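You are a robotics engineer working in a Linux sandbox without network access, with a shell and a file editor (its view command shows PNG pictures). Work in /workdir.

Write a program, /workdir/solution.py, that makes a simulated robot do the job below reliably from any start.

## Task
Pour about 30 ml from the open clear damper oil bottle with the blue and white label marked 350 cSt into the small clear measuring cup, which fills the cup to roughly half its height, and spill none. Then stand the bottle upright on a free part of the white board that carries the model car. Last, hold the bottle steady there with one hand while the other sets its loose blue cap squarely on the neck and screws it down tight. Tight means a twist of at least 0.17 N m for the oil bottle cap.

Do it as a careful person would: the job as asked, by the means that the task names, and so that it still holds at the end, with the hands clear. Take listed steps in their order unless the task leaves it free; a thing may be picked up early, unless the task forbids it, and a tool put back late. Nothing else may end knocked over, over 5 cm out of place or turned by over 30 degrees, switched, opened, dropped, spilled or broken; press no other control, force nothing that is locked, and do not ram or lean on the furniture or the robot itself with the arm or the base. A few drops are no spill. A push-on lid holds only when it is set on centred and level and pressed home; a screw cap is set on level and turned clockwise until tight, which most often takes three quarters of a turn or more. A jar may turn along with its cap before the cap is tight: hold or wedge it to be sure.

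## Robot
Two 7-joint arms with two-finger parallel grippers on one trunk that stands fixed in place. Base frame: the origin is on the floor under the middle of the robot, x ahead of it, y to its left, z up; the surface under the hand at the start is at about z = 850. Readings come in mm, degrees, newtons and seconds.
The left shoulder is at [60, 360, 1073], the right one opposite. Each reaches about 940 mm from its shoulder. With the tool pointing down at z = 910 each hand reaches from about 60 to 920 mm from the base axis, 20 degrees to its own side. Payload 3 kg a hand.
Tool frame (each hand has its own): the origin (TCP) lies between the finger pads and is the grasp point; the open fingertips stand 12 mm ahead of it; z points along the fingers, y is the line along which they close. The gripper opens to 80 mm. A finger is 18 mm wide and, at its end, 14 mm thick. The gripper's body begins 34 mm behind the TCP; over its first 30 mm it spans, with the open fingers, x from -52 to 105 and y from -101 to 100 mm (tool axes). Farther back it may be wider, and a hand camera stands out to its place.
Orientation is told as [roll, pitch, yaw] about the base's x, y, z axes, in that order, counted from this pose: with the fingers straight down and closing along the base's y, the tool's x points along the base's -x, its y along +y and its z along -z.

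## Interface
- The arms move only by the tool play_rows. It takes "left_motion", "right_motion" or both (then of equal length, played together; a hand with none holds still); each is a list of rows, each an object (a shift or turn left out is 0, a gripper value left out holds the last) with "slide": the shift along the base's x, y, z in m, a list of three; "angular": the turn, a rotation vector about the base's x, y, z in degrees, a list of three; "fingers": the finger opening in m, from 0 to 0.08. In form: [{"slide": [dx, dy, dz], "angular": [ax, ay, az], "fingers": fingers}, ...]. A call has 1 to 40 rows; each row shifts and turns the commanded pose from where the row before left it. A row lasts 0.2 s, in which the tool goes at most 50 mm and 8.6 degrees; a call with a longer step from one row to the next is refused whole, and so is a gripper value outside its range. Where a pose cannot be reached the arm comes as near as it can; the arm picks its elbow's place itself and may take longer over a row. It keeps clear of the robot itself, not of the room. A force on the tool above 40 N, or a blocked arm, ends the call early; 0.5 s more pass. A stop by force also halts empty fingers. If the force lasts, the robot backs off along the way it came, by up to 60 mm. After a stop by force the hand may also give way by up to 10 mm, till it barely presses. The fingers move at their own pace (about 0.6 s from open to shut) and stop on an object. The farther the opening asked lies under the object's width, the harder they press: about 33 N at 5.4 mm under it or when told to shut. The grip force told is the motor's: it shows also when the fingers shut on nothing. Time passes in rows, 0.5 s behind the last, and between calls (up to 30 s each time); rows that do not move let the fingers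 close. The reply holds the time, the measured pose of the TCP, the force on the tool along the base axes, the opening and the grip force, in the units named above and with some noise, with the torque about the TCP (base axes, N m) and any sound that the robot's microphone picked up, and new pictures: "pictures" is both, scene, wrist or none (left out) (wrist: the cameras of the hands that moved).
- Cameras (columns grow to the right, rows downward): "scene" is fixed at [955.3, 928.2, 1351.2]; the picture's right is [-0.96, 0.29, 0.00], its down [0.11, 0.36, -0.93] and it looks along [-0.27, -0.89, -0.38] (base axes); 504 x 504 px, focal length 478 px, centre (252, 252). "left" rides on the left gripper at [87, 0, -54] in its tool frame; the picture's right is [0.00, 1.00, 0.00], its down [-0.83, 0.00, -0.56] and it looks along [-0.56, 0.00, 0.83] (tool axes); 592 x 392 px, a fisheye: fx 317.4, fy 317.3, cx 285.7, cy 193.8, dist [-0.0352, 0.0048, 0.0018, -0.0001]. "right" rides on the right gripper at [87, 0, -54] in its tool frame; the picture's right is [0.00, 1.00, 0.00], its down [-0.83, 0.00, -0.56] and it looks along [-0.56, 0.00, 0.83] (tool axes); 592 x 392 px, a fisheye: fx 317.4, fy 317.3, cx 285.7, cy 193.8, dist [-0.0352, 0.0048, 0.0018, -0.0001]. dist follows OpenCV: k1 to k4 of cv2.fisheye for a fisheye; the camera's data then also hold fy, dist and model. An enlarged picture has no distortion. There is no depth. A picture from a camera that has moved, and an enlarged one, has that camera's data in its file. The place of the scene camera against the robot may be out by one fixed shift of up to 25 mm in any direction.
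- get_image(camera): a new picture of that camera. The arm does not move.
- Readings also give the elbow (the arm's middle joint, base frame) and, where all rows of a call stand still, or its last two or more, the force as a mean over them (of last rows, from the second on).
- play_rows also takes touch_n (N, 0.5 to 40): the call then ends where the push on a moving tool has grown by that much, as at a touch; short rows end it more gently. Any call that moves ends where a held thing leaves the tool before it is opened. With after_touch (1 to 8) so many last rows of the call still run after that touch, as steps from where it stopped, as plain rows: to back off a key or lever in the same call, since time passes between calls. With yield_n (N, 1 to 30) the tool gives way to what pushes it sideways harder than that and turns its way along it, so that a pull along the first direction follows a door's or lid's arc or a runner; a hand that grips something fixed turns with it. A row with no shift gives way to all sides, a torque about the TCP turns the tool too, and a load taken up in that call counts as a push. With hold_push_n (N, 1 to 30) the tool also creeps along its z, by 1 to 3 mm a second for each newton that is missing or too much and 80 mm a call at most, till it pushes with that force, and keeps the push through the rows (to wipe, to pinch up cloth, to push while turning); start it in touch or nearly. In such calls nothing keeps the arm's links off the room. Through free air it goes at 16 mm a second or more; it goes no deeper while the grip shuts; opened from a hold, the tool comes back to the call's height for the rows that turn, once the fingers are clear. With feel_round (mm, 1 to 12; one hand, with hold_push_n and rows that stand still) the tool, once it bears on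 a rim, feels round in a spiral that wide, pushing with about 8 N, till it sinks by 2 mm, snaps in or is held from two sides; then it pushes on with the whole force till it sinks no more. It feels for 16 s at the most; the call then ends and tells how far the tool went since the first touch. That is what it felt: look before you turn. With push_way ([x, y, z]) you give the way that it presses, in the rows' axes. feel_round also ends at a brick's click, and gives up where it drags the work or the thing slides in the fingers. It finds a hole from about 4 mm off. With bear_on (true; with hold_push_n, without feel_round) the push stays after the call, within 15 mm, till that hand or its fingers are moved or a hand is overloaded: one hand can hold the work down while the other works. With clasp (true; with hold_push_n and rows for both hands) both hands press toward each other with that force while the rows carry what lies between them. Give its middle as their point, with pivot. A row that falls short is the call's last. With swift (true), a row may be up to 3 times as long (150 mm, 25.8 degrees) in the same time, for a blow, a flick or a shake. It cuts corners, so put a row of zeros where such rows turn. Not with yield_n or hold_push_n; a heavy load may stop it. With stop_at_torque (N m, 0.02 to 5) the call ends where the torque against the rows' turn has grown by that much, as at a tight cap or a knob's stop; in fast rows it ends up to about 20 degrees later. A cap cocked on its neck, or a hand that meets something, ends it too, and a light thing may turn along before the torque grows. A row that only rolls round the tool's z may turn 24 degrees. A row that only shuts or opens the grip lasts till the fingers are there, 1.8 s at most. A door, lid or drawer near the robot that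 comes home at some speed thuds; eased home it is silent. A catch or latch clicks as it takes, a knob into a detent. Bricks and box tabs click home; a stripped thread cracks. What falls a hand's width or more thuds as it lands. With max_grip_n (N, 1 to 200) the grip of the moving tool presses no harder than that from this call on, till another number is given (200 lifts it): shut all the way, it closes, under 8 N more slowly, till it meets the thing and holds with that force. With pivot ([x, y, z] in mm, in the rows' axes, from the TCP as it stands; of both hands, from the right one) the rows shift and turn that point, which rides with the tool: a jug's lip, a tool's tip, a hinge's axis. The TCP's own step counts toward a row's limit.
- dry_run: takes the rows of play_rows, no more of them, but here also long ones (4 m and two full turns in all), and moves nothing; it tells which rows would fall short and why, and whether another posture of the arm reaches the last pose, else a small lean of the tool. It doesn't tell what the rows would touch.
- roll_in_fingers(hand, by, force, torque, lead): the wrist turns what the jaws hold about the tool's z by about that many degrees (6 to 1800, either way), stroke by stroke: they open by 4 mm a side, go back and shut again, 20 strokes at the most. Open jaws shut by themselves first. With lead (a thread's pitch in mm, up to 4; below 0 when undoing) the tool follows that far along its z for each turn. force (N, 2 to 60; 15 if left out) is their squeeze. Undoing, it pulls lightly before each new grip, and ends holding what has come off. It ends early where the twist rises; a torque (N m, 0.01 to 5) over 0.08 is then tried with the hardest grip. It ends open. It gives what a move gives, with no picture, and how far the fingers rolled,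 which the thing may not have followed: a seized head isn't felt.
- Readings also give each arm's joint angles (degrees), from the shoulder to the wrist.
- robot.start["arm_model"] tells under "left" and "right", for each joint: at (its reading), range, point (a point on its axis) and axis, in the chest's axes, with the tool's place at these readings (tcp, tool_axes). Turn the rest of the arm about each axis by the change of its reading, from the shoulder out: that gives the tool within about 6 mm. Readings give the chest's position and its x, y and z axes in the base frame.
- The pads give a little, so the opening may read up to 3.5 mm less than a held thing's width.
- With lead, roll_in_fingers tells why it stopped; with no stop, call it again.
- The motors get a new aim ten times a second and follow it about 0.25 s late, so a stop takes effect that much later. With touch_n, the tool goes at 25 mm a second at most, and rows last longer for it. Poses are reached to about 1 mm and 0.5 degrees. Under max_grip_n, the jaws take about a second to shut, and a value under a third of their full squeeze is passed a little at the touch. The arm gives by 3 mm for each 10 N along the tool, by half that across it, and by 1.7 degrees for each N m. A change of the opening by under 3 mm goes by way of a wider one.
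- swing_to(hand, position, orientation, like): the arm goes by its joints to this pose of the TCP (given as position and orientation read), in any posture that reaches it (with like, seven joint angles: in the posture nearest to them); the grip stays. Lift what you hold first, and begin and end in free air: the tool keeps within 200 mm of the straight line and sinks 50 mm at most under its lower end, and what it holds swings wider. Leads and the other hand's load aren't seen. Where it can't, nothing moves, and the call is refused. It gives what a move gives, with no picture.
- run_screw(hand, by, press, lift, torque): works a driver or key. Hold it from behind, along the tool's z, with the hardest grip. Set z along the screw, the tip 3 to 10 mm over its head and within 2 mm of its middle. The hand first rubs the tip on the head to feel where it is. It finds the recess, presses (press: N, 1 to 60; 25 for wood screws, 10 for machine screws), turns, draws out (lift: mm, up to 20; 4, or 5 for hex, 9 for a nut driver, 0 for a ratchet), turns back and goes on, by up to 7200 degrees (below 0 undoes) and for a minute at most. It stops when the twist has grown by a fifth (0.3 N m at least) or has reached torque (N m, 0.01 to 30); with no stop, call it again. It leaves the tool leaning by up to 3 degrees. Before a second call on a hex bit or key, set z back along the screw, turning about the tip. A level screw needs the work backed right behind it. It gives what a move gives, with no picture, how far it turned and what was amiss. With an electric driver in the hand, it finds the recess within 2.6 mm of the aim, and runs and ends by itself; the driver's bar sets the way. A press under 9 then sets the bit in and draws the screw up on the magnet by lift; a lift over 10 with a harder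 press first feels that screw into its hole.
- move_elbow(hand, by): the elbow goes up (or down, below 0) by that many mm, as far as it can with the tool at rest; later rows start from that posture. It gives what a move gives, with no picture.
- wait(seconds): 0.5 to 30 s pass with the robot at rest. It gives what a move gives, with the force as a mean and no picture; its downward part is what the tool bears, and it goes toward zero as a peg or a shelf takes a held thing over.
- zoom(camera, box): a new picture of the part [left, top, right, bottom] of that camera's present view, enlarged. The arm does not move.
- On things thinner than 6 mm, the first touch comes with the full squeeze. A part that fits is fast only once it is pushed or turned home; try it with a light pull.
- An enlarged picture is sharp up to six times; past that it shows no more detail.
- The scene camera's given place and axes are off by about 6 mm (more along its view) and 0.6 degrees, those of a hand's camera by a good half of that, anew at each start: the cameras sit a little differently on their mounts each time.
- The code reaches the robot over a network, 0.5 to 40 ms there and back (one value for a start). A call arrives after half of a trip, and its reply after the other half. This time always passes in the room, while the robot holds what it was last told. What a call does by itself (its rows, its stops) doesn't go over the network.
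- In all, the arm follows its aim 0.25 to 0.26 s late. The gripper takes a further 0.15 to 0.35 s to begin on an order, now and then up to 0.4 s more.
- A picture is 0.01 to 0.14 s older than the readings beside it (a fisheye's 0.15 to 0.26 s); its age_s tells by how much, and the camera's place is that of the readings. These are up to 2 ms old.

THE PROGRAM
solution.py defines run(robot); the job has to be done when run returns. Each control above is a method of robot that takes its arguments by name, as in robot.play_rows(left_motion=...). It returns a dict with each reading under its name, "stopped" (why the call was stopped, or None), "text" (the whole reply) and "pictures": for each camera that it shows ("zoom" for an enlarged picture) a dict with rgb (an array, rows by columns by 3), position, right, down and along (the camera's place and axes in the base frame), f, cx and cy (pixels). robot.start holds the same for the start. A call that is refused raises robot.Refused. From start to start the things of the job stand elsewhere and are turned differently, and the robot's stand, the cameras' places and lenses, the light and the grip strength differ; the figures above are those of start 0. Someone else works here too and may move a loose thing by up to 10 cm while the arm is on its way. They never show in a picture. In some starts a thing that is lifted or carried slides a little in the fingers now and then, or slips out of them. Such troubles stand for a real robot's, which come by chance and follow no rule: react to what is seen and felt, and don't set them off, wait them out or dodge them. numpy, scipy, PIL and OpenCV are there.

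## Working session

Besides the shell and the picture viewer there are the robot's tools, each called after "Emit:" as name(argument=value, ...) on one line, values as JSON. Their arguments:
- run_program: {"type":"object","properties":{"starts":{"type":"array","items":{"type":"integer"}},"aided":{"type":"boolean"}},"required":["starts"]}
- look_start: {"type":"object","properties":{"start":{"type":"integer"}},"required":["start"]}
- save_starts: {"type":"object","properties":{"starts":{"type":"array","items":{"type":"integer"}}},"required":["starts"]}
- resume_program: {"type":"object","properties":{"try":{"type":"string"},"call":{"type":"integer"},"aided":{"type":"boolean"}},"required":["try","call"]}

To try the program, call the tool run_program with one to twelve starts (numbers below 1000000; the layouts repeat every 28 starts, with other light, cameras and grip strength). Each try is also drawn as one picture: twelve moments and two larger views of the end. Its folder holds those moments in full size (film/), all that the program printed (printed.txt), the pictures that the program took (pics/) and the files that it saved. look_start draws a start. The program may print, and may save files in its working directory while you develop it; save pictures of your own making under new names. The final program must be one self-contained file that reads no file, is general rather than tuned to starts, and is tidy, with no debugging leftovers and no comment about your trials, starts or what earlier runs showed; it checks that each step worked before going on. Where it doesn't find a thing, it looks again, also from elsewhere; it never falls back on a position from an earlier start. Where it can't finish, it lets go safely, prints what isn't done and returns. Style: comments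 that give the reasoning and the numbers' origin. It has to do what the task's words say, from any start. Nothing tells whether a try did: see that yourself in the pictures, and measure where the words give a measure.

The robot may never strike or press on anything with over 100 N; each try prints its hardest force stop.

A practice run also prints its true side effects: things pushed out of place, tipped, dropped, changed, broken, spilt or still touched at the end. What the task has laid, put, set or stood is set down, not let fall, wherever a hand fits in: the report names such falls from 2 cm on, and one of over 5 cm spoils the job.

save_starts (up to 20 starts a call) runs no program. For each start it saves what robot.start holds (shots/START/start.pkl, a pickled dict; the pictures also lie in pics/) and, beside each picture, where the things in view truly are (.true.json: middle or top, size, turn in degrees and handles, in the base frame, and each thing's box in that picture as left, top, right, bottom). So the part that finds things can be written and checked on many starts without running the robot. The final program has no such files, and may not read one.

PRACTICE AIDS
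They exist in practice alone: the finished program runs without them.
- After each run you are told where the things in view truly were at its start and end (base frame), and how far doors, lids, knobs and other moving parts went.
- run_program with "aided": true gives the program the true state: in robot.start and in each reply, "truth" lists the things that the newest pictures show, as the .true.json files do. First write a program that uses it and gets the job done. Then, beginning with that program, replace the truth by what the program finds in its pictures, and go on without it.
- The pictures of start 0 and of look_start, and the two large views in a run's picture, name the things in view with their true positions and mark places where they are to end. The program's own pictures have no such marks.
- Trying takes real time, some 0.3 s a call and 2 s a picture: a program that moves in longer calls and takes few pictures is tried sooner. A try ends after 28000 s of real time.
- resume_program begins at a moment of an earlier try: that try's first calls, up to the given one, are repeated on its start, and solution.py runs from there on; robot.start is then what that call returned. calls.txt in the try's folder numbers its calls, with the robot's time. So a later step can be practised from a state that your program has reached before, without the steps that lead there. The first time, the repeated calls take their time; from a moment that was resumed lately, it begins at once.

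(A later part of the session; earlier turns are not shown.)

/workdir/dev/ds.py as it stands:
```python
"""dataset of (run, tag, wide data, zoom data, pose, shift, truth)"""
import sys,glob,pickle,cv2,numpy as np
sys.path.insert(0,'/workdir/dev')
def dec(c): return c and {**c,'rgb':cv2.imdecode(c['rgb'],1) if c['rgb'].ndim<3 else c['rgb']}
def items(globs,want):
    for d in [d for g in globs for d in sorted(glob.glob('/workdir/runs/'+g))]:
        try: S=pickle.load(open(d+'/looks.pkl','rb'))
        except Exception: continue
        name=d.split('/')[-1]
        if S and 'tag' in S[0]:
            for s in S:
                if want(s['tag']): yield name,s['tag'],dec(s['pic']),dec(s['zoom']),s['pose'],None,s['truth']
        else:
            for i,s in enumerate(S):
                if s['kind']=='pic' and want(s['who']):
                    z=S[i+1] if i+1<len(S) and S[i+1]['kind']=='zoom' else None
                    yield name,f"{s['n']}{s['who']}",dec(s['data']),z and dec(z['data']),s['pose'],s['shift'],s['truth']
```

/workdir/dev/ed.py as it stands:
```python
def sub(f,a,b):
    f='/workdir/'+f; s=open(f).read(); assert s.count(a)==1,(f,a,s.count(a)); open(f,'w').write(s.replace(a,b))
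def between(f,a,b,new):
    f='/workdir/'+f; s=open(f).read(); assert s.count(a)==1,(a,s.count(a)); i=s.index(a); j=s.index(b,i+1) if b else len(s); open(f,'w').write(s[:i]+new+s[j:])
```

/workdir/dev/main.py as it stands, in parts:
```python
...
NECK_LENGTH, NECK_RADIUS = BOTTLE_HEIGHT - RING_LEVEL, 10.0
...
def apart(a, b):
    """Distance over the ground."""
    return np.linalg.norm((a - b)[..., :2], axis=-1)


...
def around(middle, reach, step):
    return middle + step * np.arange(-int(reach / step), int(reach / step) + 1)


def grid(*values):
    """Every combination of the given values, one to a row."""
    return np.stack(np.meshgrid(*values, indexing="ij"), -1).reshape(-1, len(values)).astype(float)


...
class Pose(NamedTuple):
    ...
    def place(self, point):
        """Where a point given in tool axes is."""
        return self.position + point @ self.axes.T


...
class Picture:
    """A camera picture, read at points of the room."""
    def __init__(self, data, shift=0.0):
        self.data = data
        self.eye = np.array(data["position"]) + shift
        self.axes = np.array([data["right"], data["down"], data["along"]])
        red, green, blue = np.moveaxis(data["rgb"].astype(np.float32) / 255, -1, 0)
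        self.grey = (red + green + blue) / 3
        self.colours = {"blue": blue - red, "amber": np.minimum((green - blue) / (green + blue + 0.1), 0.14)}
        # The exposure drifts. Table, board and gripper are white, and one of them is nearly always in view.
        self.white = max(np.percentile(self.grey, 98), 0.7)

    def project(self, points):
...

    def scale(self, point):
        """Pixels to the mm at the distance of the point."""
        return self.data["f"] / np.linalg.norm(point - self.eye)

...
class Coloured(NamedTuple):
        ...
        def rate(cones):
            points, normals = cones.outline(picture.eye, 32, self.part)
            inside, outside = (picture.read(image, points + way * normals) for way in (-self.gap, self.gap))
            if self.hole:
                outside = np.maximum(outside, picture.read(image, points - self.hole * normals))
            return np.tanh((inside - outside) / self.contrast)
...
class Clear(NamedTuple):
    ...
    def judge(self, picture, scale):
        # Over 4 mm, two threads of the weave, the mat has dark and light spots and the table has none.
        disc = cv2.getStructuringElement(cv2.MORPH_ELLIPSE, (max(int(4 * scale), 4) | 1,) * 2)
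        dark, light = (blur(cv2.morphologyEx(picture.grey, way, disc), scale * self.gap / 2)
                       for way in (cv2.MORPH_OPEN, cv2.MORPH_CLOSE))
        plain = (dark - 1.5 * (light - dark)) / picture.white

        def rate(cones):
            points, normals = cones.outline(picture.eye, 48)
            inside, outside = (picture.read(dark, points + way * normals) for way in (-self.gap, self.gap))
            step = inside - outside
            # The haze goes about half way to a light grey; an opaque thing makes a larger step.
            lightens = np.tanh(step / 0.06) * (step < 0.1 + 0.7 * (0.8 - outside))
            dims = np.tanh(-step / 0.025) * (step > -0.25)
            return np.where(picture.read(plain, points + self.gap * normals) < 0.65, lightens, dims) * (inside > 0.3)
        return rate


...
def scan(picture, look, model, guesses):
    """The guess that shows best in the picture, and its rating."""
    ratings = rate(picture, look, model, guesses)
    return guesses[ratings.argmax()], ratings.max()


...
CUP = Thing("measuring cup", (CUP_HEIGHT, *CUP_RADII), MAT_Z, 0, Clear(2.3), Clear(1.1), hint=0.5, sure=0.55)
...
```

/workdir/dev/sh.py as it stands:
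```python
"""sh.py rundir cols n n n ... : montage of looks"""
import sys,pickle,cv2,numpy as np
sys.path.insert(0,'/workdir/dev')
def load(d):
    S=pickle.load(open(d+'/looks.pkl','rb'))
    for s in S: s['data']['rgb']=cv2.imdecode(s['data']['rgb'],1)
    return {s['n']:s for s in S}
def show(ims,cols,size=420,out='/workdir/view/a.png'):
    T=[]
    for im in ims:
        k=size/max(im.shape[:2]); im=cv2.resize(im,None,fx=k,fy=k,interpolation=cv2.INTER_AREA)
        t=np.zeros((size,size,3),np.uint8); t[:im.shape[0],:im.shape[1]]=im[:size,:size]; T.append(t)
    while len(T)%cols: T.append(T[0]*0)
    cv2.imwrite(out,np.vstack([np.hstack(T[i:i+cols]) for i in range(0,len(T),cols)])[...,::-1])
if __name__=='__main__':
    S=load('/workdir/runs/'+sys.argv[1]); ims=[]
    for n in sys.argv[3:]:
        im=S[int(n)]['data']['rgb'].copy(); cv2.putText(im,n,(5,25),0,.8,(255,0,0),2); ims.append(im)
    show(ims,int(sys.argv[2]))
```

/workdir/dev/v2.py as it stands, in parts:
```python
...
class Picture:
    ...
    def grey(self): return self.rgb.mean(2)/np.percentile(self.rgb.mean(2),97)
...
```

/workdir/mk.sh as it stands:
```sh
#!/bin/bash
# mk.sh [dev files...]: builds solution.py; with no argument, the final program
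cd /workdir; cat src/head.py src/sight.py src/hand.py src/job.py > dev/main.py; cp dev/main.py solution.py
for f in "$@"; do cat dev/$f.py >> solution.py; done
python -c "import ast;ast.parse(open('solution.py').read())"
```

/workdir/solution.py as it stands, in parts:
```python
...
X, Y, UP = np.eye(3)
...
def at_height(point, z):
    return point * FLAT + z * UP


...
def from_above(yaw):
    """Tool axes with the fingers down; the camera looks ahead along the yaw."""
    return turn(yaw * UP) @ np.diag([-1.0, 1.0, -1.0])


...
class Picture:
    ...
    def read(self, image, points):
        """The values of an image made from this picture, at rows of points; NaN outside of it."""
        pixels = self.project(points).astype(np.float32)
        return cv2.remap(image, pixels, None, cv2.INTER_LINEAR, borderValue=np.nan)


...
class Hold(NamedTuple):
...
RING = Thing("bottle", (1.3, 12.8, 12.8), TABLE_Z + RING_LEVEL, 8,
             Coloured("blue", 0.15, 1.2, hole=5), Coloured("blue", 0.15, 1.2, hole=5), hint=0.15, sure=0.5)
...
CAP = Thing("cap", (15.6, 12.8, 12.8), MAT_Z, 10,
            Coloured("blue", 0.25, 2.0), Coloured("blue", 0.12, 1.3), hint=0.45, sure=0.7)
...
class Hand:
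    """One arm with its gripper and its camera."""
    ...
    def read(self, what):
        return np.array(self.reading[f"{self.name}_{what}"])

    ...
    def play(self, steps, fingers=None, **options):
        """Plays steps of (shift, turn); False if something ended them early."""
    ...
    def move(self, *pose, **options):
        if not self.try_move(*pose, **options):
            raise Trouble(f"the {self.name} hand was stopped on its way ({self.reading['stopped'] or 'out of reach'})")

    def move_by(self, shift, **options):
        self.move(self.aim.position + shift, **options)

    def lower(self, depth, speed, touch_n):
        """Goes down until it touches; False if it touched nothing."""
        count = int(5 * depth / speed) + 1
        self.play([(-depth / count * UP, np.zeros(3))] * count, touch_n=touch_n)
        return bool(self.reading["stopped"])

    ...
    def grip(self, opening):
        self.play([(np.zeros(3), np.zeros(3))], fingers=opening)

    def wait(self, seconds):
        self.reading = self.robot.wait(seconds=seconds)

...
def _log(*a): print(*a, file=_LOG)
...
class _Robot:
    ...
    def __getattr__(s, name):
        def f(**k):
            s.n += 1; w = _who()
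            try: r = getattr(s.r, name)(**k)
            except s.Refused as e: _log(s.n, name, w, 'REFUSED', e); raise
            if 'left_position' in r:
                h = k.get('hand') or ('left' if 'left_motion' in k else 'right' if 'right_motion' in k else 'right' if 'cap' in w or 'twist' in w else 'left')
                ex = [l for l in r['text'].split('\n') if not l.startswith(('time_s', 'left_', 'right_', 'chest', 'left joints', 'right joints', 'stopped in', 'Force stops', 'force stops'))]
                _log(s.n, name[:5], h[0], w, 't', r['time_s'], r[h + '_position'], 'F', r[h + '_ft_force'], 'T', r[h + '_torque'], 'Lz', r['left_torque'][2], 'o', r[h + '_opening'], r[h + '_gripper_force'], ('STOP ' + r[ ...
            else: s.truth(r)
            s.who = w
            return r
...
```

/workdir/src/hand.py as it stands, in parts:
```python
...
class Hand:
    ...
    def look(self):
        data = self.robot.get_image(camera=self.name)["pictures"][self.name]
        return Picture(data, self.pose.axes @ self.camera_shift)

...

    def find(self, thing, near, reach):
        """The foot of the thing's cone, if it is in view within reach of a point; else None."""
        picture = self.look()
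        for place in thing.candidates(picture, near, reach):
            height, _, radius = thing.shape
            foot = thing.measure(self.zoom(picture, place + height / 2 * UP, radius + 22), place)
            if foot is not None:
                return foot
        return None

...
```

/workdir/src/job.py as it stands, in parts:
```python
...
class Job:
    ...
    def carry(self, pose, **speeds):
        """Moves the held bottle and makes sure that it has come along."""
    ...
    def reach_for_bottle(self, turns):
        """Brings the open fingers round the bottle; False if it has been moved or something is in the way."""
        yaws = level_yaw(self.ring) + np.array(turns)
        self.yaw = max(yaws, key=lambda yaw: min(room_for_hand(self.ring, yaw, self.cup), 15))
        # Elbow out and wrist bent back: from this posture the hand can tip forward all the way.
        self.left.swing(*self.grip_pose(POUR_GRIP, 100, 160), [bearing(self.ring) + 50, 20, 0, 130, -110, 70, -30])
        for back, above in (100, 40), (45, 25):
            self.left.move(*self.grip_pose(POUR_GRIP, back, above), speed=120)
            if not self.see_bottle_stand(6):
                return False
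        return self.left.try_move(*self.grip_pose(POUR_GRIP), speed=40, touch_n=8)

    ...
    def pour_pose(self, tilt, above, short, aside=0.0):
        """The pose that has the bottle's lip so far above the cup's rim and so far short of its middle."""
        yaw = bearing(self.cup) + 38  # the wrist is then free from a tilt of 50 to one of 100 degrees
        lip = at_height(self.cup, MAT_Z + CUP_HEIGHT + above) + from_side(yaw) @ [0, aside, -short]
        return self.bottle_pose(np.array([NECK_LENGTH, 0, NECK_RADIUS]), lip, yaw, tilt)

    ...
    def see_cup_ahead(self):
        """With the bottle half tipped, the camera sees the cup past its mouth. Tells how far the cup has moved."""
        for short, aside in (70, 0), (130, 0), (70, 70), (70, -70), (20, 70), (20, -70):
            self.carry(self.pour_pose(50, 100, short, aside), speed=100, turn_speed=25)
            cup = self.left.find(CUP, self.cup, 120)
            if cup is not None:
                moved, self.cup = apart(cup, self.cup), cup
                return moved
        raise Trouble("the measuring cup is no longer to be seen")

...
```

View /workdir/view/a.png

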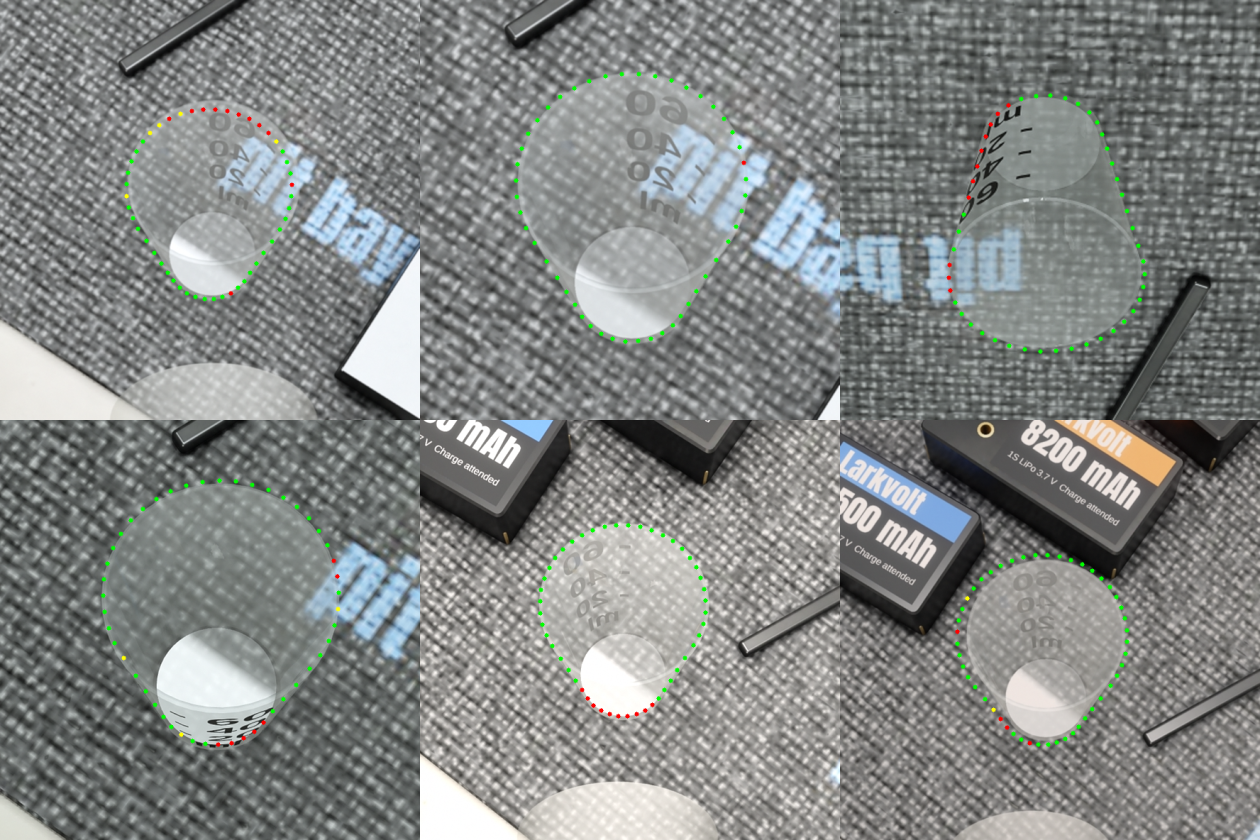

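```bash
cd /workdir; python - <<'E'
import sys; sys.path.insert(0,'/workdir/dev')
from ed import *
J='src/job.py'; S='src/sight.py'; H='src/hand.py'
sub(S,'''        self.data = data
''','''        self.data, self.shift = data, shift
''')
sub(S,'''    def scale(self, point):''','''    def above(self, point):
        """The part of the picture above the row in which the point shows."""
        return Picture({**self.data, "rgb": self.data["rgb"][:int(self.project(point)[1])]}, self.shift)

    def scale(self, point):''')
sub(S,'''        # Over 4 mm, two''','''        grey = picture.grey - 0.8 * np.maximum(picture.colours["blue"], 0)  # without the mat's light blue print
        # Over 4 mm, two''')
sub(S,'cv2.morphologyEx(picture.grey, way, disc)','cv2.morphologyEx(grey, way, disc)')
sub(H,'''    def find(self, thing, near, reach):
        """The foot of the thing's cone, if it is in view within reach of a point; else None."""
        picture = self.look()
''','''    def find(self, thing, near, reach, picture=None):
        """The foot of the thing's cone, if it is in view within reach of a point; else None."""
        picture = picture or self.look()
''')
between(J,'''        for short, aside in (70, 0)''','''            if cup is not None:''','''        for short, aside in (70, 0), (140, 0), (10, 0), (70, 80), (70, -80):
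            self.carry(self.pour_pose(50, 100, short, aside), speed=100, turn_speed=25)
            # The clear neck looks much like a cup itself, so only what shows beyond it is searched.
            mouth = self.left.pose.place(self.bottle_hold.foot + NECK_LENGTH * X)
            cup = self.left.find(CUP, self.cup, 120, self.left.look().above(mouth))
''')
E
./mk.sh hook; cat > dev/u6.py <<'E'
import sys; sys.path.insert(0,'dev')
from ds import *
from main import *
np.set_printoptions(precision=2,suppress=True,linewidth=200)
R={}
for name,tag,w,z,pose,shift,T in items(sys.argv[1:],lambda t:t in('tilt50','survey2') or t.startswith(('see_cup_ahead','take_bottle'))):
    if z is None or ('take_bottle' in tag and not tag.startswith('3')) or T['cup']['tilt']>5: continue
    c=np.array([*T['cup']['centre'][:2],853.]); sh=0 if shift is None else pose[1]@shift
    held='50' in tag or 'ahead' in tag
    p=Picture(w,sh); q=Picture(z,sh); o=[]
    if held: p=p.above(Pose(*pose).place(np.array([48.,0,0])))
    if held and apart(c,pose[0])>170: continue
    pl=grid(around(c[0],120 if held else 300,3),around(c[1],120 if held else 300,3),[853.])
    r=rate(p,CUP.far_look,CUP.upright,pl); d=apart(pl,c)
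    f,rz=scan(q,CUP.close_look,CUP.upright,grid(around(c[0],12,1),around(c[1],12,1),[853.]))
    o+=[r[d<14].max(),r[d>30].max(),rz,np.median(p.colours['blue']),p.grey.shape[0]]
    R.setdefault(held,[]).append(o)
    if min(o[0]-o[1]-.1,o[2]-.75)<0: print(name,tag[:14],c[:2],np.array(o))
for k,v in R.items(): v=np.array(v); print(k,len(v),'\n mean',v.mean(0),'\n min ',v.min(0),'\n max ',v.max(0))
E
python dev/u6.py '013*' '01[6-9]*' '020*'
```

```text
013_start7 survey2 [623. 231.] [  0.71   0.46   0.73   0.01 392.  ]
016_start4 tilt50 [663. 309.] [  0.79   0.37   0.6    0.   198.  ]
016_start9 survey2 [656. 329.] [  0.74   0.51   0.67  -0.01 392.  ]
017_start20 tilt50 [670. 356.] [  0.87   0.46   0.75  -0.02 207.  ]
020_start23 3take_bottle<p [702. 271.] [  0.68   0.65   0.88  -0.05 392.  ]
020_start25 3take_bottle<p [648. 236.] [  0.76   0.63   0.73   0.01 392.  ]
020_start25 32see_cup_ahea [648. 236.] [  0.78   0.35   0.     0.02 205.  ]
020_start9 3take_bottle<p [656. 329.] [  0.76   0.54   0.69  -0.01 392.  ]
False 35 
 mean [  0.86   0.58   0.89  -0.01 392.  ] 
 min  [  0.68   0.46   0.67  -0.07 392.  ] 
 max  [  0.97   0.75   0.98   0.02 392.  ]
True 35 
 mean [  0.91   0.35   0.87   0.   201.49] 
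 min  [  0.77   0.25   0.    -0.09 187.  ] 
 max  [  0.98   0.46   0.98   0.03 225.  ]
```

```bash
cd /workdir; python - <<'E'
import sys; sys.path.insert(0,'/workdir/dev')
from ed import *
J='src/job.py'
sub(J,'for back, above in (100, 40), (45, 25):','for back, above in (100, 160), (100, 40), (45, 25):')
E
cat > dev/faults0.py <<'E'


# ===== fault injection (development only) =====
def _once(owner, name, before=None, after=None, when=lambda *a, **k: True):
    old = getattr(owner, name); done = []
    def new(*a, **k):
        go = not done and when(*a, **k)
        if go:
            done.append(1); _log('   !! fault at', name)
            if before: before(*a, **k)
        r = old(*a, **k)
        return after(r, *a, **k) if go and after else r
    setattr(owner, name, new)
def _shift(obj, attr, d): setattr(obj, attr, getattr(obj, attr) + np.array([*d, 0.]))
def _drop(h, w): h.grip(w); h.wait(0.5); h.grip(0)
def _relocate(robot, key, to, z, grip_z, width, hand='left', yaw=0):
    h = Hand(robot, hand); c = np.array(_T[key]['centre'])
    h.move(at_height(c, 1050), from_above(yaw)); h.move(at_height(c, grip_z), speed=60); h.play([(np.zeros(3), np.zeros(3))], fingers=0, max_grip_n=10)
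    h.move_by(60 * UP, speed=60); h.move(np.array([*to, grip_z + 60]), speed=100); h.move_by(-50 * UP, speed=50); h.lower(25, 8, 2); h.play([(np.zeros(3), np.zeros(3))], fingers=width + 15, max_grip_n=200)
    h.move(at_height(h.aim.position, 1150), speed=100, fingers=None); h.grip(80); h.move(robot.start[hand + '_position'] + np.zeros(3), from_above(0)); h.look()
    robot.start = {**robot.start, **{k: v for k, v in h.reading.items() if k.startswith(('left_', 'right_'))}}
def _fault(robot, name, *v):
    if name == 'cup': _once(Job, 'bring_lip_over_cup', lambda j: _shift(j, 'cup', v))
    if name == 'cuplate': _once(Job, 'see_cup_ahead', after=lambda r, j: (_shift(j, 'cup', v), r)[1])
    if name == 'near': _once(Hand, 'search', after=lambda r, *a: r + [*v, 0], when=lambda h, t, *a: t is RING)
    if name == 'capnear': _once(Hand, 'search', after=lambda r, *a: r + [*v, 0], when=lambda h, t, *a: t is CAP)
    if name == 'ring': _once(Job, 'reach_for_bottle', lambda j, t: _shift(j, 'ring', v))
    if name == 'cap': _once(Hand, 'measure_from_above', after=lambda r, *a: r + [*v, 0], when=lambda h, t, *a: t is CAP)
    if name == 'drop': _once(Job, 'see_bottle_in_hand', lambda j: _drop(j.left, 42))
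    if name == 'capdrop': _once(Job, 'see_cap_in_hand', lambda j: _drop(j.right, 31))
    if name == 'nocap': _once(Job, 'take_cap', lambda j, **k: globals().__setitem__('CAP', CAP._replace(sure=2)))
    if name == 'caplean':
        old = Job.see_cap_in_hand
        def new(j, *a):
            h = old(j, *a)
            return h and j.mouth is not None and Hold(h.foot + [v[1], v[2], 0], h.lean + v[0]) or h
        Job.see_cap_in_hand = new
    if name == 'put': _relocate(robot, *v)
_run0 = _run
def _run(robot):
    p = np.array(robot.start['left_position'])
    for q, fs in _FAULTS:
        if np.abs(p - q).max() < 1:
            for f in fs: _fault(robot, *f)
    _run0(robot)
E
cat > dev/mkf.py <<'E'
import sys,pickle
F=eval(sys.argv[1])
open('/workdir/dev/faults.py','w').write(open('/workdir/dev/faults0.py').read()+'_FAULTS = '+repr([(list(pickle.load(open(f'/workdir/shots/{s}/start.pkl','rb'))['left_position']),f) for s,f in F.items()])+'\n')
E
python dev/mkf.py "{25:[('cup',60,-70),('near',-50,60),('capdrop',)], 27:[('cup',-80,-40),('ring',50,50),('cap',-40,-40),('caplean',8,0,0)], 2:[('cuplate',-30,60),('drop',),('capnear',-60,30),('caplean',0,2.5,2)], 3:[('put','cup',(520,340),850,895,48),('nocap',)]}"; ./mk.sh hook faults; tail -1 solution.py; python - <<'E'
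import json,glob
for s in (2,3,27):
    o={}
    for f in glob.glob(f'/workdir/shots/{s}/pics/*.true.json'):
        t=json.load(open(f)); t=t.get('things',t) if isinstance(t,dict) else t
        for x in t:
            if x['name'] in('damper oil bottle','measuring cup','oil bottle cap'): o[x['name']]=x['centre']
    print(s,o)
E
```

```text
_FAULTS = [([553.5, 313.9, 1204.5], [('cup', 60, -70), ('near', -50, 60), ('capdrop',)]), ([542.7, 373.2, 1156.8], [('cup', -80, -40), ('ring', 50, 50), ('cap', -40, -40), ('caplean', 8, 0, 0)]), ([446.2, 439.3, 1214.9], [('cuplate', -30, 60), ('drop',), ('capnear', -60, 30), ('caplean', 0, 2.5, 2)]), ([435.5, 376.7, 1199.8], [('put', 'cup', (520, 340), 850, 895, 48), ('nocap',)])]
2 {'damper oil bottle': [379.0, 182.0, 905.0], 'measuring cup': [628.0, 481.0, 882.0], 'oil bottle cap': [630.0, -120.0, 861.0]}
3 {'damper oil bottle': [542.0, 214.0, 905.0], 'measuring cup': [640.0, 337.0, 882.0], 'oil bottle cap': [630.0, -170.0, 861.0]}
27 {'damper oil bottle': [530.0, 160.0, 905.0], 'measuring cup': [733.0, 187.0, 882.0], 'oil bottle cap': [630.0, -220.0, 861.0]}
```

```bash
cd /workdir; python dev/mkf.py "{25:[('cup',60,-70),('near',-50,60),('capdrop',)], 27:[('cup',-80,-40),('ring',50,50),('cap',-40,-40),('caplean',8,0,0)], 2:[('cuplate',-30,60),('drop',),('capnear',-60,30),('caplean',0,2.5,2)], 3:[('put','cup',(535,375),850,895,48),('nocap',)]}"; ./mk.sh hook faults
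```

```text
(no output)
```

Emit:
run_program(starts=[25,27,2,3], aided=true)

```text
start 25: the program ran to its end; ended at 249 s after 197 calls; force stops 0; side effects: none; picture: runs/021_start25/film.png
truly, at the start (base frame, mm): damper oil bottle middle [532.0, 174.0, 905.0], turned -130.0 degrees; measuring cup middle [648.0, 236.0, 882.0], turned -178.0 degrees; set-up board middle [858.0, 50.0, 860.0], turned -90.0 degrees; oil bottle cap middle [630.0, -170.0, 861.0], turned -90.0 degrees; wheel hub middle [699.0, 4.0, 904.0], turned to 0.0 degrees (shut 0.0, open 360.0); spur gear middle [710.0, -254.0, 859.0], turned -90.0 degrees; parts tray middle [710.0, -280.0, 863.0], turned -90.0 degrees; pinion gear middle [721.0, 17.0, 907.0], turned to -0.0 degrees (shut 0.0, open 360.0); spur gear middle [710.0, -304.0, 859.0], turned -90.0 degrees; rear axle middle [699.0, 42.0, 904.0], turned to 0.0 degrees (shut 0.0, open 360.0); battery pack middle [700.0, 470.0, 862.0], turned -83.0 degrees; plus battery plug middle [772.0, 85.0, 913.0], turned -69.0 degrees; model car chassis middle [823.0, 50.0, 918.0], turned -90.0 degrees; cleaning swab middle [765.0, 302.0, 855.0], turned -22.0 degrees; minus battery lead middle [801.0, 69.0, 903.0]; plus battery lead middle [803.0, 78.0, 914.0]
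truly, at the end (base frame, mm): damper oil bottle middle [677.0, -65.0, 922.0], turned -164.0 degrees; measuring cup middle [648.0, 236.0, 882.0], turned -178.0 degrees; set-up board middle [858.0, 50.0, 860.0], turned -90.0 degrees; oil bottle cap middle [677.0, -65.0, 973.0], turned 62.0 degrees; wheel hub middle [699.0, 4.0, 904.0], turned to 0.0 degrees (shut 0.0, open 360.0); pinion gear middle [721.0, 17.0, 907.0], turned to -0.0 degrees (shut 0.0, open 360.0); rear axle middle [699.0, 42.0, 904.0], turned to 0.0 degrees (shut 0.0, open 360.0); spur gear middle [710.0, -254.0, 859.0], turned -90.0 degrees; parts tray middle [710.0, -280.0, 863.0], turned -90.0 degrees; plus battery plug middle [772.0, 85.0, 913.0], turned -69.0 degrees; model car chassis middle [823.0, 50.0, 918.0], turned -90.0 degrees; plus battery lead middle [803.0, 78.0, 914.0]; minus battery lead middle [801.0, 69.0, 903.0]; car stand middle [790.0, 56.0, 877.0], turned -90.0 degrees; minus battery plug middle [779.0, 80.0, 891.0], turned -127.0 degrees; spur gear middle [710.0, -304.0, 859.0], turned -90.0 degrees
truly, parts that move: wheel hub turns from 0 (shut) to 360 (open) degrees: 0 at the start, 0 to 0 on the way, 0 at the end; pinion gear turns from 0 (shut) to 360 (open) degrees: -0 at the start, -0 to -0 on the way, -0 at the end; rear axle turns from 0 (shut) to 360 (open) degrees: 0 at the start, 0 to 0 on the way, 0 at the end; transmitter power switch slides from 0 (shut) to 10 (open) mm: 0 at the start, 0 to 0 on the way, 0 at the end; lap timer reset key slides from 0 (shut) to 1 (open) mm: -0 at the start, -0 to -0 on the way, -0 at the end; tie rod turns from -15 (shut) to 15 (open) degrees: 0 at the start, 0 to 0 on the way, -0 at the end; stub axle turns from 0 (shut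) to 360 (open) degrees: -0 at the start, -0 to -0 on the way, -0 at the end; tie rod turns from -15 (shut) to 15 (open) degrees: -0 at the start, -0 to -0 on the way, -0 at the end
Poured about 31 ml.
The bottle stands on the board.
The cap is tight at 0.26 N m.

start 27: the program ran to its end; ended at 251 s after 205 calls; force stops 0; side effects: none; picture: runs/021_start27/film.png
truly, at the start (base frame, mm): damper oil bottle middle [530.0, 160.0, 905.0], turned -11.0 degrees; measuring cup middle [733.0, 187.0, 882.0], turned -94.0 degrees; set-up board middle [858.0, 0.0, 860.0], turned -90.0 degrees; wheel hub middle [699.0, -46.0, 904.0], turned to 0.0 degrees (shut 0.0, open 360.0); oil bottle cap middle [630.0, -220.0, 861.0], turned -90.0 degrees; pinion gear middle [721.0, -33.0, 907.0], turned to -0.0 degrees (shut 0.0, open 360.0); rear axle middle [699.0, -8.0, 904.0], turned to 0.0 degrees (shut 0.0, open 360.0); battery pack middle [700.0, 420.0, 862.0], turned -83.0 degrees; spur gear middle [710.0, -304.0, 859.0], turned -90.0 degrees; battery pack middle [768.0, 375.0, 862.0], turned -86.0 degrees; parts tray middle [710.0, -330.0, 863.0], turned -90.0 degrees; model car chassis middle [823.0, 0.0, 918.0], turned -90.0 degrees; plus battery lead middle [803.0, 28.0, 914.0]; spur gear middle [710.0, -354.0, 859.0], turned -90.0 degrees; minus battery lead middle [801.0, 19.0, 903.0]; transmitter steering wheel middle [867.0, 530.0, 1005.0], turned to 0.0 degrees (shut 0.0, open 35.0)
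truly, at the end (base frame, mm): damper oil bottle middle [682.0, -119.0, 922.0], turned -46.0 degrees; measuring cup middle [733.0, 187.0, 882.0], turned -94.0 degrees; set-up board middle [858.0, 0.0, 860.0], turned -90.0 degrees; oil bottle cap middle [682.0, -119.0, 973.0], turned 59.0 degrees; wheel hub middle [699.0, -46.0, 904.0], turned to 0.0 degrees (shut 0.0, open 360.0); pinion gear middle [721.0, -33.0, 907.0], turned to -0.0 degrees (shut 0.0, open 360.0); rear axle middle [699.0, -8.0, 904.0], turned to 0.0 degrees (shut 0.0, open 360.0); spur gear middle [710.0, -304.0, 859.0], turned -90.0 degrees; parts tray middle [710.0, -330.0, 863.0], turned -90.0 degrees; plus battery plug middle [772.0, 35.0, 913.0], turned -69.0 degrees; model car chassis middle [823.0, 0.0, 918.0], turned -90.0 degrees; plus battery lead middle [803.0, 28.0, 914.0]; minus battery lead middle [801.0, 19.0, 903.0]; car stand middle [790.0, 6.0, 877.0], turned -90.0 degrees; spur gear middle [710.0, -354.0, 859.0], turned -90.0 degrees; tie rod middle [884.0, -17.0, 914.0], turned to -0.0 degrees (shut -15.0, open 15.0)
truly, parts that move: wheel hub turns from 0 (shut) to 360 (open) degrees: 0 at the start, 0 to 0 on the way, 0 at the end; pinion gear turns from 0 (shut) to 360 (open) degrees: -0 at the start, -0 to -0 on the way, -0 at the end; rear axle turns from 0 (shut) to 360 (open) degrees: 0 at the start, 0 to 0 on the way, 0 at the end; transmitter steering wheel turns from 0 (shut) to 35 (open) degrees: 0 at the start, 0 to 0 on the way, 0 at the end; lap timer reset key slides from 0 (shut) to 1 (open) mm: -0 at the start, -0 to -0 on the way, -0 at the end; transmitter power switch slides from 0 (shut) to 10 (open) mm: 0 at the start, 0 to 0 on the way, 0 at the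 end; lap timer start key slides from 0 (shut) to 1 (open) mm: -0 at the start, -0 to -0 on the way, -0 at the end; tie rod turns from -15 (shut) to 15 (open) degrees: 0 at the start, 0 to 0 on the way, -0 at the end
Poured about 30 ml.
The bottle stands on the board.
The cap is tight at 0.26 N m.

start 2: the program ran to its end; ended at 279 s after 211 calls; force stops 0; side effects: none; picture: runs/021_start2/film.png
truly, at the start (base frame, mm): damper oil bottle middle [379.0, 182.0, 905.0], turned -156.0 degrees; measuring cup middle [628.0, 481.0, 882.0], turned -94.0 degrees; set-up board middle [858.0, 100.0, 860.0], turned -90.0 degrees; oil bottle cap middle [630.0, -120.0, 861.0], turned -90.0 degrees; wheel hub middle [699.0, 54.0, 904.0], turned to 0.0 degrees (shut 0.0, open 360.0); rear axle middle [699.0, 92.0, 904.0], turned to 0.0 degrees (shut 0.0, open 360.0); spur gear middle [710.0, -204.0, 859.0], turned -90.0 degrees; parts tray middle [710.0, -230.0, 863.0], turned -90.0 degrees; spur gear middle [710.0, -254.0, 859.0], turned -90.0 degrees; battery pack middle [700.0, 520.0, 862.0], turned -83.0 degrees
truly, at the end (base frame, mm): damper oil bottle middle [679.0, -13.0, 922.0], turned 166.0 degrees; measuring cup middle [628.0, 481.0, 882.0], turned -95.0 degrees; set-up board middle [858.0, 100.0, 860.0], turned -90.0 degrees; oil bottle cap middle [679.0, -13.0, 973.0], turned 63.0 degrees; wheel hub middle [699.0, 54.0, 904.0], turned to 0.0 degrees (shut 0.0, open 360.0); pinion gear middle [721.0, 67.0, 907.0], turned to -0.0 degrees (shut 0.0, open 360.0); rear axle middle [699.0, 92.0, 904.0], turned to 0.0 degrees (shut 0.0, open 360.0); spur gear middle [710.0, -204.0, 859.0], turned -90.0 degrees; parts tray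 middle [710.0, -230.0, 863.0], turned -90.0 degrees; plus battery plug middle [772.0, 135.0, 913.0], turned -69.0 degrees; model car chassis middle [823.0, 100.0, 918.0], turned -90.0 degrees; car stand middle [790.0, 106.0, 877.0], turned -90.0 degrees; plus battery lead middle [803.0, 128.0, 914.0]; minus battery plug middle [779.0, 130.0, 891.0], turned -127.0 degrees; minus battery lead middle [801.0, 119.0, 903.0]; spur gear middle [710.0, -254.0, 859.0], turned -90.0 degrees
truly, parts that move: wheel hub turns from 0 (shut) to 360 (open) degrees: 0 at the start, 0 to 0 on the way, 0 at the end; rear axle turns from 0 (shut) to 360 (open) degrees: 0 at the start, 0 to 0 on the way, 0 at the end; pinion gear turns from 0 (shut) to 360 (open) degrees: -0 at the start, -0 to -0 on the way, -0 at the end; lap timer reset key slides from 0 (shut) to 1 (open) mm: -0 at the start, -0 to -0 on the way, -0 at the end; lap timer start key slides from 0 (shut) to 1 (open) mm: -0 at the start, -0 to -0 on the way, -0 at the end; transmitter steering wheel turns from 0 (shut) to 35 (open) degrees: 0 at the start, 0 to 0 on the way, 0 at the end; transmitter power switch slides from 0 (shut) to 10 (open) mm: 0 at the start, 0 to 0 on the way, 0 at the end; throttle trigger turns from 0 (shut) to 25 (open) degrees: -0 at the start, -0 to -0 on the way, -0 at the end
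Poured about 31 ml.
The bottle stands on the board.
The cap is tight at 0.27 N m.

start 3: the program ran to its end; ended at 161 s after 129 calls; force stops 0; side effects: measuring cup was pushed out of place; picture: runs/021_start3/film.png
truly, at the start (base frame, mm): damper oil bottle middle [542.0, 214.0, 905.0], turned 13.0 degrees; measuring cup middle [640.0, 337.0, 882.0], turned 9.0 degrees; set-up board middle [858.0, 50.0, 860.0], turned -90.0 degrees; wheel hub middle [699.0, 4.0, 904.0], turned to 0.0 degrees (shut 0.0, open 360.0); oil bottle cap middle [630.0, -170.0, 861.0], turned -90.0 degrees; rear axle middle [699.0, 42.0, 904.0], turned to 0.0 degrees (shut 0.0, open 360.0); spur gear middle [710.0, -254.0, 859.0], turned -90.0 degrees; parts tray middle [710.0, -280.0, 863.0], turned -90.0 degrees; plus battery lead middle [803.0, 78.0, 914.0]; model car chassis middle [823.0, 50.0, 918.0], turned -90.0 degrees; battery pack middle [700.0, 470.0, 862.0], turned -83.0 degrees; spur gear middle [710.0, -304.0, 859.0], turned -90.0 degrees; car stand middle [790.0, 56.0, 877.0], turned -90.0 degrees
truly, at the end (base frame, mm): damper oil bottle middle [679.0, -67.0, 922.0], turned -25.0 degrees; measuring cup middle [536.0, 375.0, 879.0], turned 9.0 degrees; set-up board middle [858.0, 50.0, 860.0], turned -90.0 degrees; oil bottle cap middle [630.0, -170.0, 861.0], turned -90.0 degrees; wheel hub middle [699.0, 4.0, 904.0], turned to 0.0 degrees (shut 0.0, open 360.0); pinion gear middle [721.0, 17.0, 907.0], turned to -0.0 degrees (shut 0.0, open 360.0); rear axle middle [699.0, 42.0, 904.0], turned to 0.0 degrees (shut 0.0, open 360.0); spur gear middle [710.0, -254.0, 859.0], turned -90.0 degrees; parts tray middle [710.0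, -280.0, 863.0], turned -90.0 degrees; plus battery plug middle [772.0, 85.0, 913.0], turned -69.0 degrees; car stand middle [790.0, 56.0, 877.0], turned -90.0 degrees; model car chassis middle [823.0, 50.0, 918.0], turned -90.0 degrees; spur gear middle [710.0, -304.0, 859.0], turned -90.0 degrees; minus battery lead middle [801.0, 69.0, 903.0]; plus battery lead middle [803.0, 78.0, 914.0]; stub axle middle [891.0, -9.0, 900.0], turned to -0.0 degrees (shut 0.0, open 360.0)
truly, parts that move: wheel hub turns from 0 (shut) to 360 (open) degrees: 0 at the start, 0 to 0 on the way, 0 at the end; rear axle turns from 0 (shut) to 360 (open) degrees: 0 at the start, 0 to 0 on the way, 0 at the end; transmitter power switch slides from 0 (shut) to 10 (open) mm: 0 at the start, 0 to 0 on the way, 0 at the end; lap timer reset key slides from 0 (shut) to 1 (open) mm: -0 at the start, -0 to -0 on the way, -0 at the end; lap timer start key slides from 0 (shut) to 1 (open) mm: -0 at the start, -0 to -0 on the way, -0 at the end; transmitter steering wheel turns from 0 (shut) to 35 (open) degrees: 0 at the start, 0 to 0 on the way, 0 at the end; tie rod turns from -15 (shut) to 15 (open) degrees: 0 at the start, 0 to 0 on the way, -0 at the end; pinion gear turns from 0 (shut) to 360 (open) degrees: -0 at the start, -0 to -0 on the way, -0 at the end
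Poured about 30 ml.
The cap isn't in hand: the cap isn't to be seen standing anywhere.
The bottle stands on the board.
Stopped: the cap isn't in hand. Not done: capping the bottle.
```

```bash
cd /workdir; python dev/dg.py '021*' | cut -c1-700
```

```text
021_start2 cup0.87 bottle0.84 held bottle0.93 cap0.94 held cap0.88 shift [ 0.4 -3.3 -2.8] [0. 0. 0.] [ 1.3 -3.2 -5.9] maxF 6
    oil None 6.79 16.1 24.1 27.9 29.5 twist 0.18 0.22 0.26 spot [678. -16. 867.] h19.9
    54:no cup(bring_lip_over_cup) 0.31; 162:cap dz-3.0 d[0.6 1.6]; 163:capFEEL dz-2.9 d[1.  4.9]; 172:cap dz-2.9 d[ 0.3 -0.3]; 173:capFEEL dz-12.5 d[-3.4 -0.5]; 41:SLIP bottle [25.2  0.3  0.7  1. ]
021_start25 cup0.77 bottle0.85 held bottle0.94 cap0.94 held cap0.83 shift [0. 0. 0.] [-1.1 -2.7  3.4] [-1.  -0.9 -2.2] [ 0.2 -1.2 -2. ] maxF 9
    oil None 7.00 15.1 23.9 27.3 29.6 twist 0.2 0.23 0.26 spot [678. -66. 867.] h19.6
    159:cap dz-12.6 d[ 0. -0.]
021_start27 cup0.82 bottle0.88 held bottle0.92 cap0.95 held cap0.84 shift [ 5.2 -0.1 -1.4] [ 5.  -0.2 -1.2] [ 1.1 -0.8 -2.4] [ 0.7 -0.2 -2.8] maxF 6
    oil None 4.51 14.0 23.9 26.9 29.2 twist 0.2 0.21 0.26 spot [ 678. -116.  867.] h20.3
    167:cap dz-11.2 d[-0.1  0.1]
021_start3 cup0.65 bottle0.87 held bottle0.94 shift [-3.1  2.3  1.2] maxF 2
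    oil None 5.84 15.3 22.9 26.2 28.7 twist spot [680. -66. 867.]
    96:no cap(take_cap) 1.00; 97:no cap(take_cap) 0.48; 100:no cap(take_cap) 0.99; 101:no cap(take_cap) 0.50; 102:no cap(take_cap) 0.40; 105:no cap(take_cap) 0.97; 108:no cap(take_cap) 0.99
```

```bash
cd /workdir; grep -E '= [0-9]+ (cup|oil)' runs/021_start3/log.txt | cut -c1-100; sed -n '/fault at see_bottle_in_hand/,+24p' runs/021_start2/log.txt | cut -c1-170; grep -E '@ cup|= [0-9]+ cup' runs/021_start2/log.txt | cut -c1-100; python - <<'E'
import sys; sys.path.insert(0,'dev')
from sh import *
S=load('runs/021_start3')
z=[s for s in S.values() if s['kind']=='zoom' and s['who'].startswith(('take_bottle','see_cup','bring','look_into'))]
print([(s['n'],s['who']) for s in z])
k=[z[0]['n']-1,z[0]['n'],z[4]['n']-1,z[4]['n'],z[5]['n'],z[-1]['n']]
show([S[n]['data']['rgb'] for n in k],3)
E
```

```text
   = 16 cup [531.3 371.9 853. ] rating 0.84 err [-4.7 -3.1  3. ]
   = 48 cup [536.3 374.8 853. ] rating 0.86 err [ 0.3 -0.2  3. ]
   = 53 cup [536.3 374.8 853. ] rating 0.65 err [ 0.3 -0.2  3. ]
   = 58 oil None rating 0.10
   = 63 oil 5.848110641194054 rating 0.98
   = 68 oil 15.362898767638482 rating 0.97
   = 73 oil 22.944225417554225 rating 0.98
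   = 78 oil 26.258127671698976 rating 0.99
   = 83 oil 28.781337738066497 rating 0.99
   !! fault at see_bottle_in_hand
28 play_ l lift_bottle<take_bottle t 35.9 [379.2, 182.6, 937.3] F [1.0, 0.1, 0.7] T [0.0, 0.02, -0.02] Lz -0.02 o 42.1 0.0  
29 wait l lift_bottle<take_bottle t 37.0 [379.3, 182.6, 937.2] F [0.7, -0.1, 0.2] T [0.0, -0.01, 0.02] Lz 0.02 o 42.1 0.0  
30 play_ l lift_bottle<take_bottle t 38.1 [379.3, 182.6, 937.3] F [0.4, 0.5, -0.7] T [-0.02, 0.01, -0.02] Lz -0.02 o 36.1 21.5  
   = 31 held bottle (array([ 6.5, -0.4, -0.6]), -1.8) rating 0.98
   = 32 held bottle (array([ 6.4, -0.4, -0.5]), -1.6) rating 0.98
33 play_ l set_bottle_down<lift_bottle t 39.4 [380.0, 183.0, 937.1] F [-0.2, 0.1, 3.7] T [-0.01, 0.04, -0.03] Lz -0.03 o 36.2 21.2  
34 play_ l set_bottle_down<lift_bottle t 40.4 [379.8, 183.3, 937.2] F [-0.3, -0.1, 1.0] T [0.01, 0.03, -0.01] Lz -0.01 o 36.2 21.0 STOP stopped in row 2 (left hand): the 
35 play_ l set_bottle_down<lift_bottle t 41.7 [379.6, 183.4, 937.4] F [0.9, 0.4, -0.1] T [0.02, 0.02, -0.01] Lz -0.01 o 44.3 0.4  
     @ bottle [376.0, 185.0, 905.0] tilt 0
   = 37 bottle [376.7 186.2 943.5] rating 0.98 err [ 0.7  1.2 -0.3]
38 play_ l lift_bottle<take_bottle t 43.6 [377.0, 186.0, 911.6] F [-0.2, 0.3, 0.2] T [0.01, 0.02, 0.01] Lz 0.01 o 44.3 0.0  
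39 play_ l lift_bottle<take_bottle t 45.3 [376.9, 186.0, 911.6] F [0.2, 0.7, 0.8] T [-0.01, 0.02, 0.0] Lz 0.0 o 36.2 21.1  
40 play_ l lift_bottle<take_bottle t 47.0 [376.7, 186.4, 937.0] F [0.0, -0.6, -0.1] T [-0.02, -0.01, -0.03] Lz -0.03 o 36.2 21.1  
     @ bottle [376.0, 186.0, 930.0] tilt 0
   = 41 held bottle (array([31.6, -0.1,  0.2]), -0.6) rating 0.97
42 play_ l lift_bottle<take_bottle t 49.6 [376.8, 186.5, 1039.6] F [-0.7, -0.2, -1.0] T [-0.03, -0.02, 0.01] Lz 0.01 o 35.8 20.7  
     @ bottle [376.0, 186.0, 1033.0] tilt 0
   = 43 held bottle (array([31.6, -0.2,  0.3]), -0.5) rating 0.98
44 play_ l carry<pour t 53.3 [551.9, 390.7, 1043.3] F [-0.1, 0.0, -1.4] T [0.01, 0.01, 0.03] Lz 0.03 o 35.8 21.4  
     @ bottle [552.0, 390.0, 1036.0] tilt 0
   = 45 held bottle (array([31.9,  0.1,  0.1]), -0.9) rating 0.98
   !! fault at see_cup_ahead
46 play_ l carry<see_cup_ahead t 57.6 [556.3, 396.1, 987.0] F [-0.3, -1.2, -1.3] T [0.0, -0.04, -0.02] Lz -0.02 o 35.8 20.5  
     @ bottle [553.0, 392.0, 983.0] tilt 49
     @ cup [628.0, 481.0, 882.0] tilt 0
   = 4 cup [629.  483.5 853. ] rating 0.87 err [1.  2.5 0. ]
   = 49 cup [629.  481.5 853. ] rating 0.94 err [1.  0.5 0. ]
   = 54 cup None rating 0.31 err 
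   = 59 cup [628.9 480.7 853. ] rating 0.87 err [ 0.9 -0.3  0. ]
   = 63 cup [628.9 481.7 853. ] rating 0.90 err [0.9 0.7 0. ]
   = 68 cup [628.9 480.7 853. ] rating 0.90 err [ 0.9 -0.3  0. ]
[(16, 'take_bottle<pour'), (19, 'take_bottle<pour'), (22, 'take_bottle<pour'), (25, 'take_bottle<pour'), (48, 'see_cup_ahead<bring_lip_over_cup'), (53, 'look_into_cup<bring_lip_over_cup'), (58, 'look_into_cup<let_oil_run'), (63, 'look_into_cup<let_oil_run'), (68, 'look_into_cup<let_oil_run'), (73, 'look_into_cup<let_oil_run'), (78, 'look_into_cup<let_oil_run'), (83, 'look_into_cup<let_oil_run')]
```

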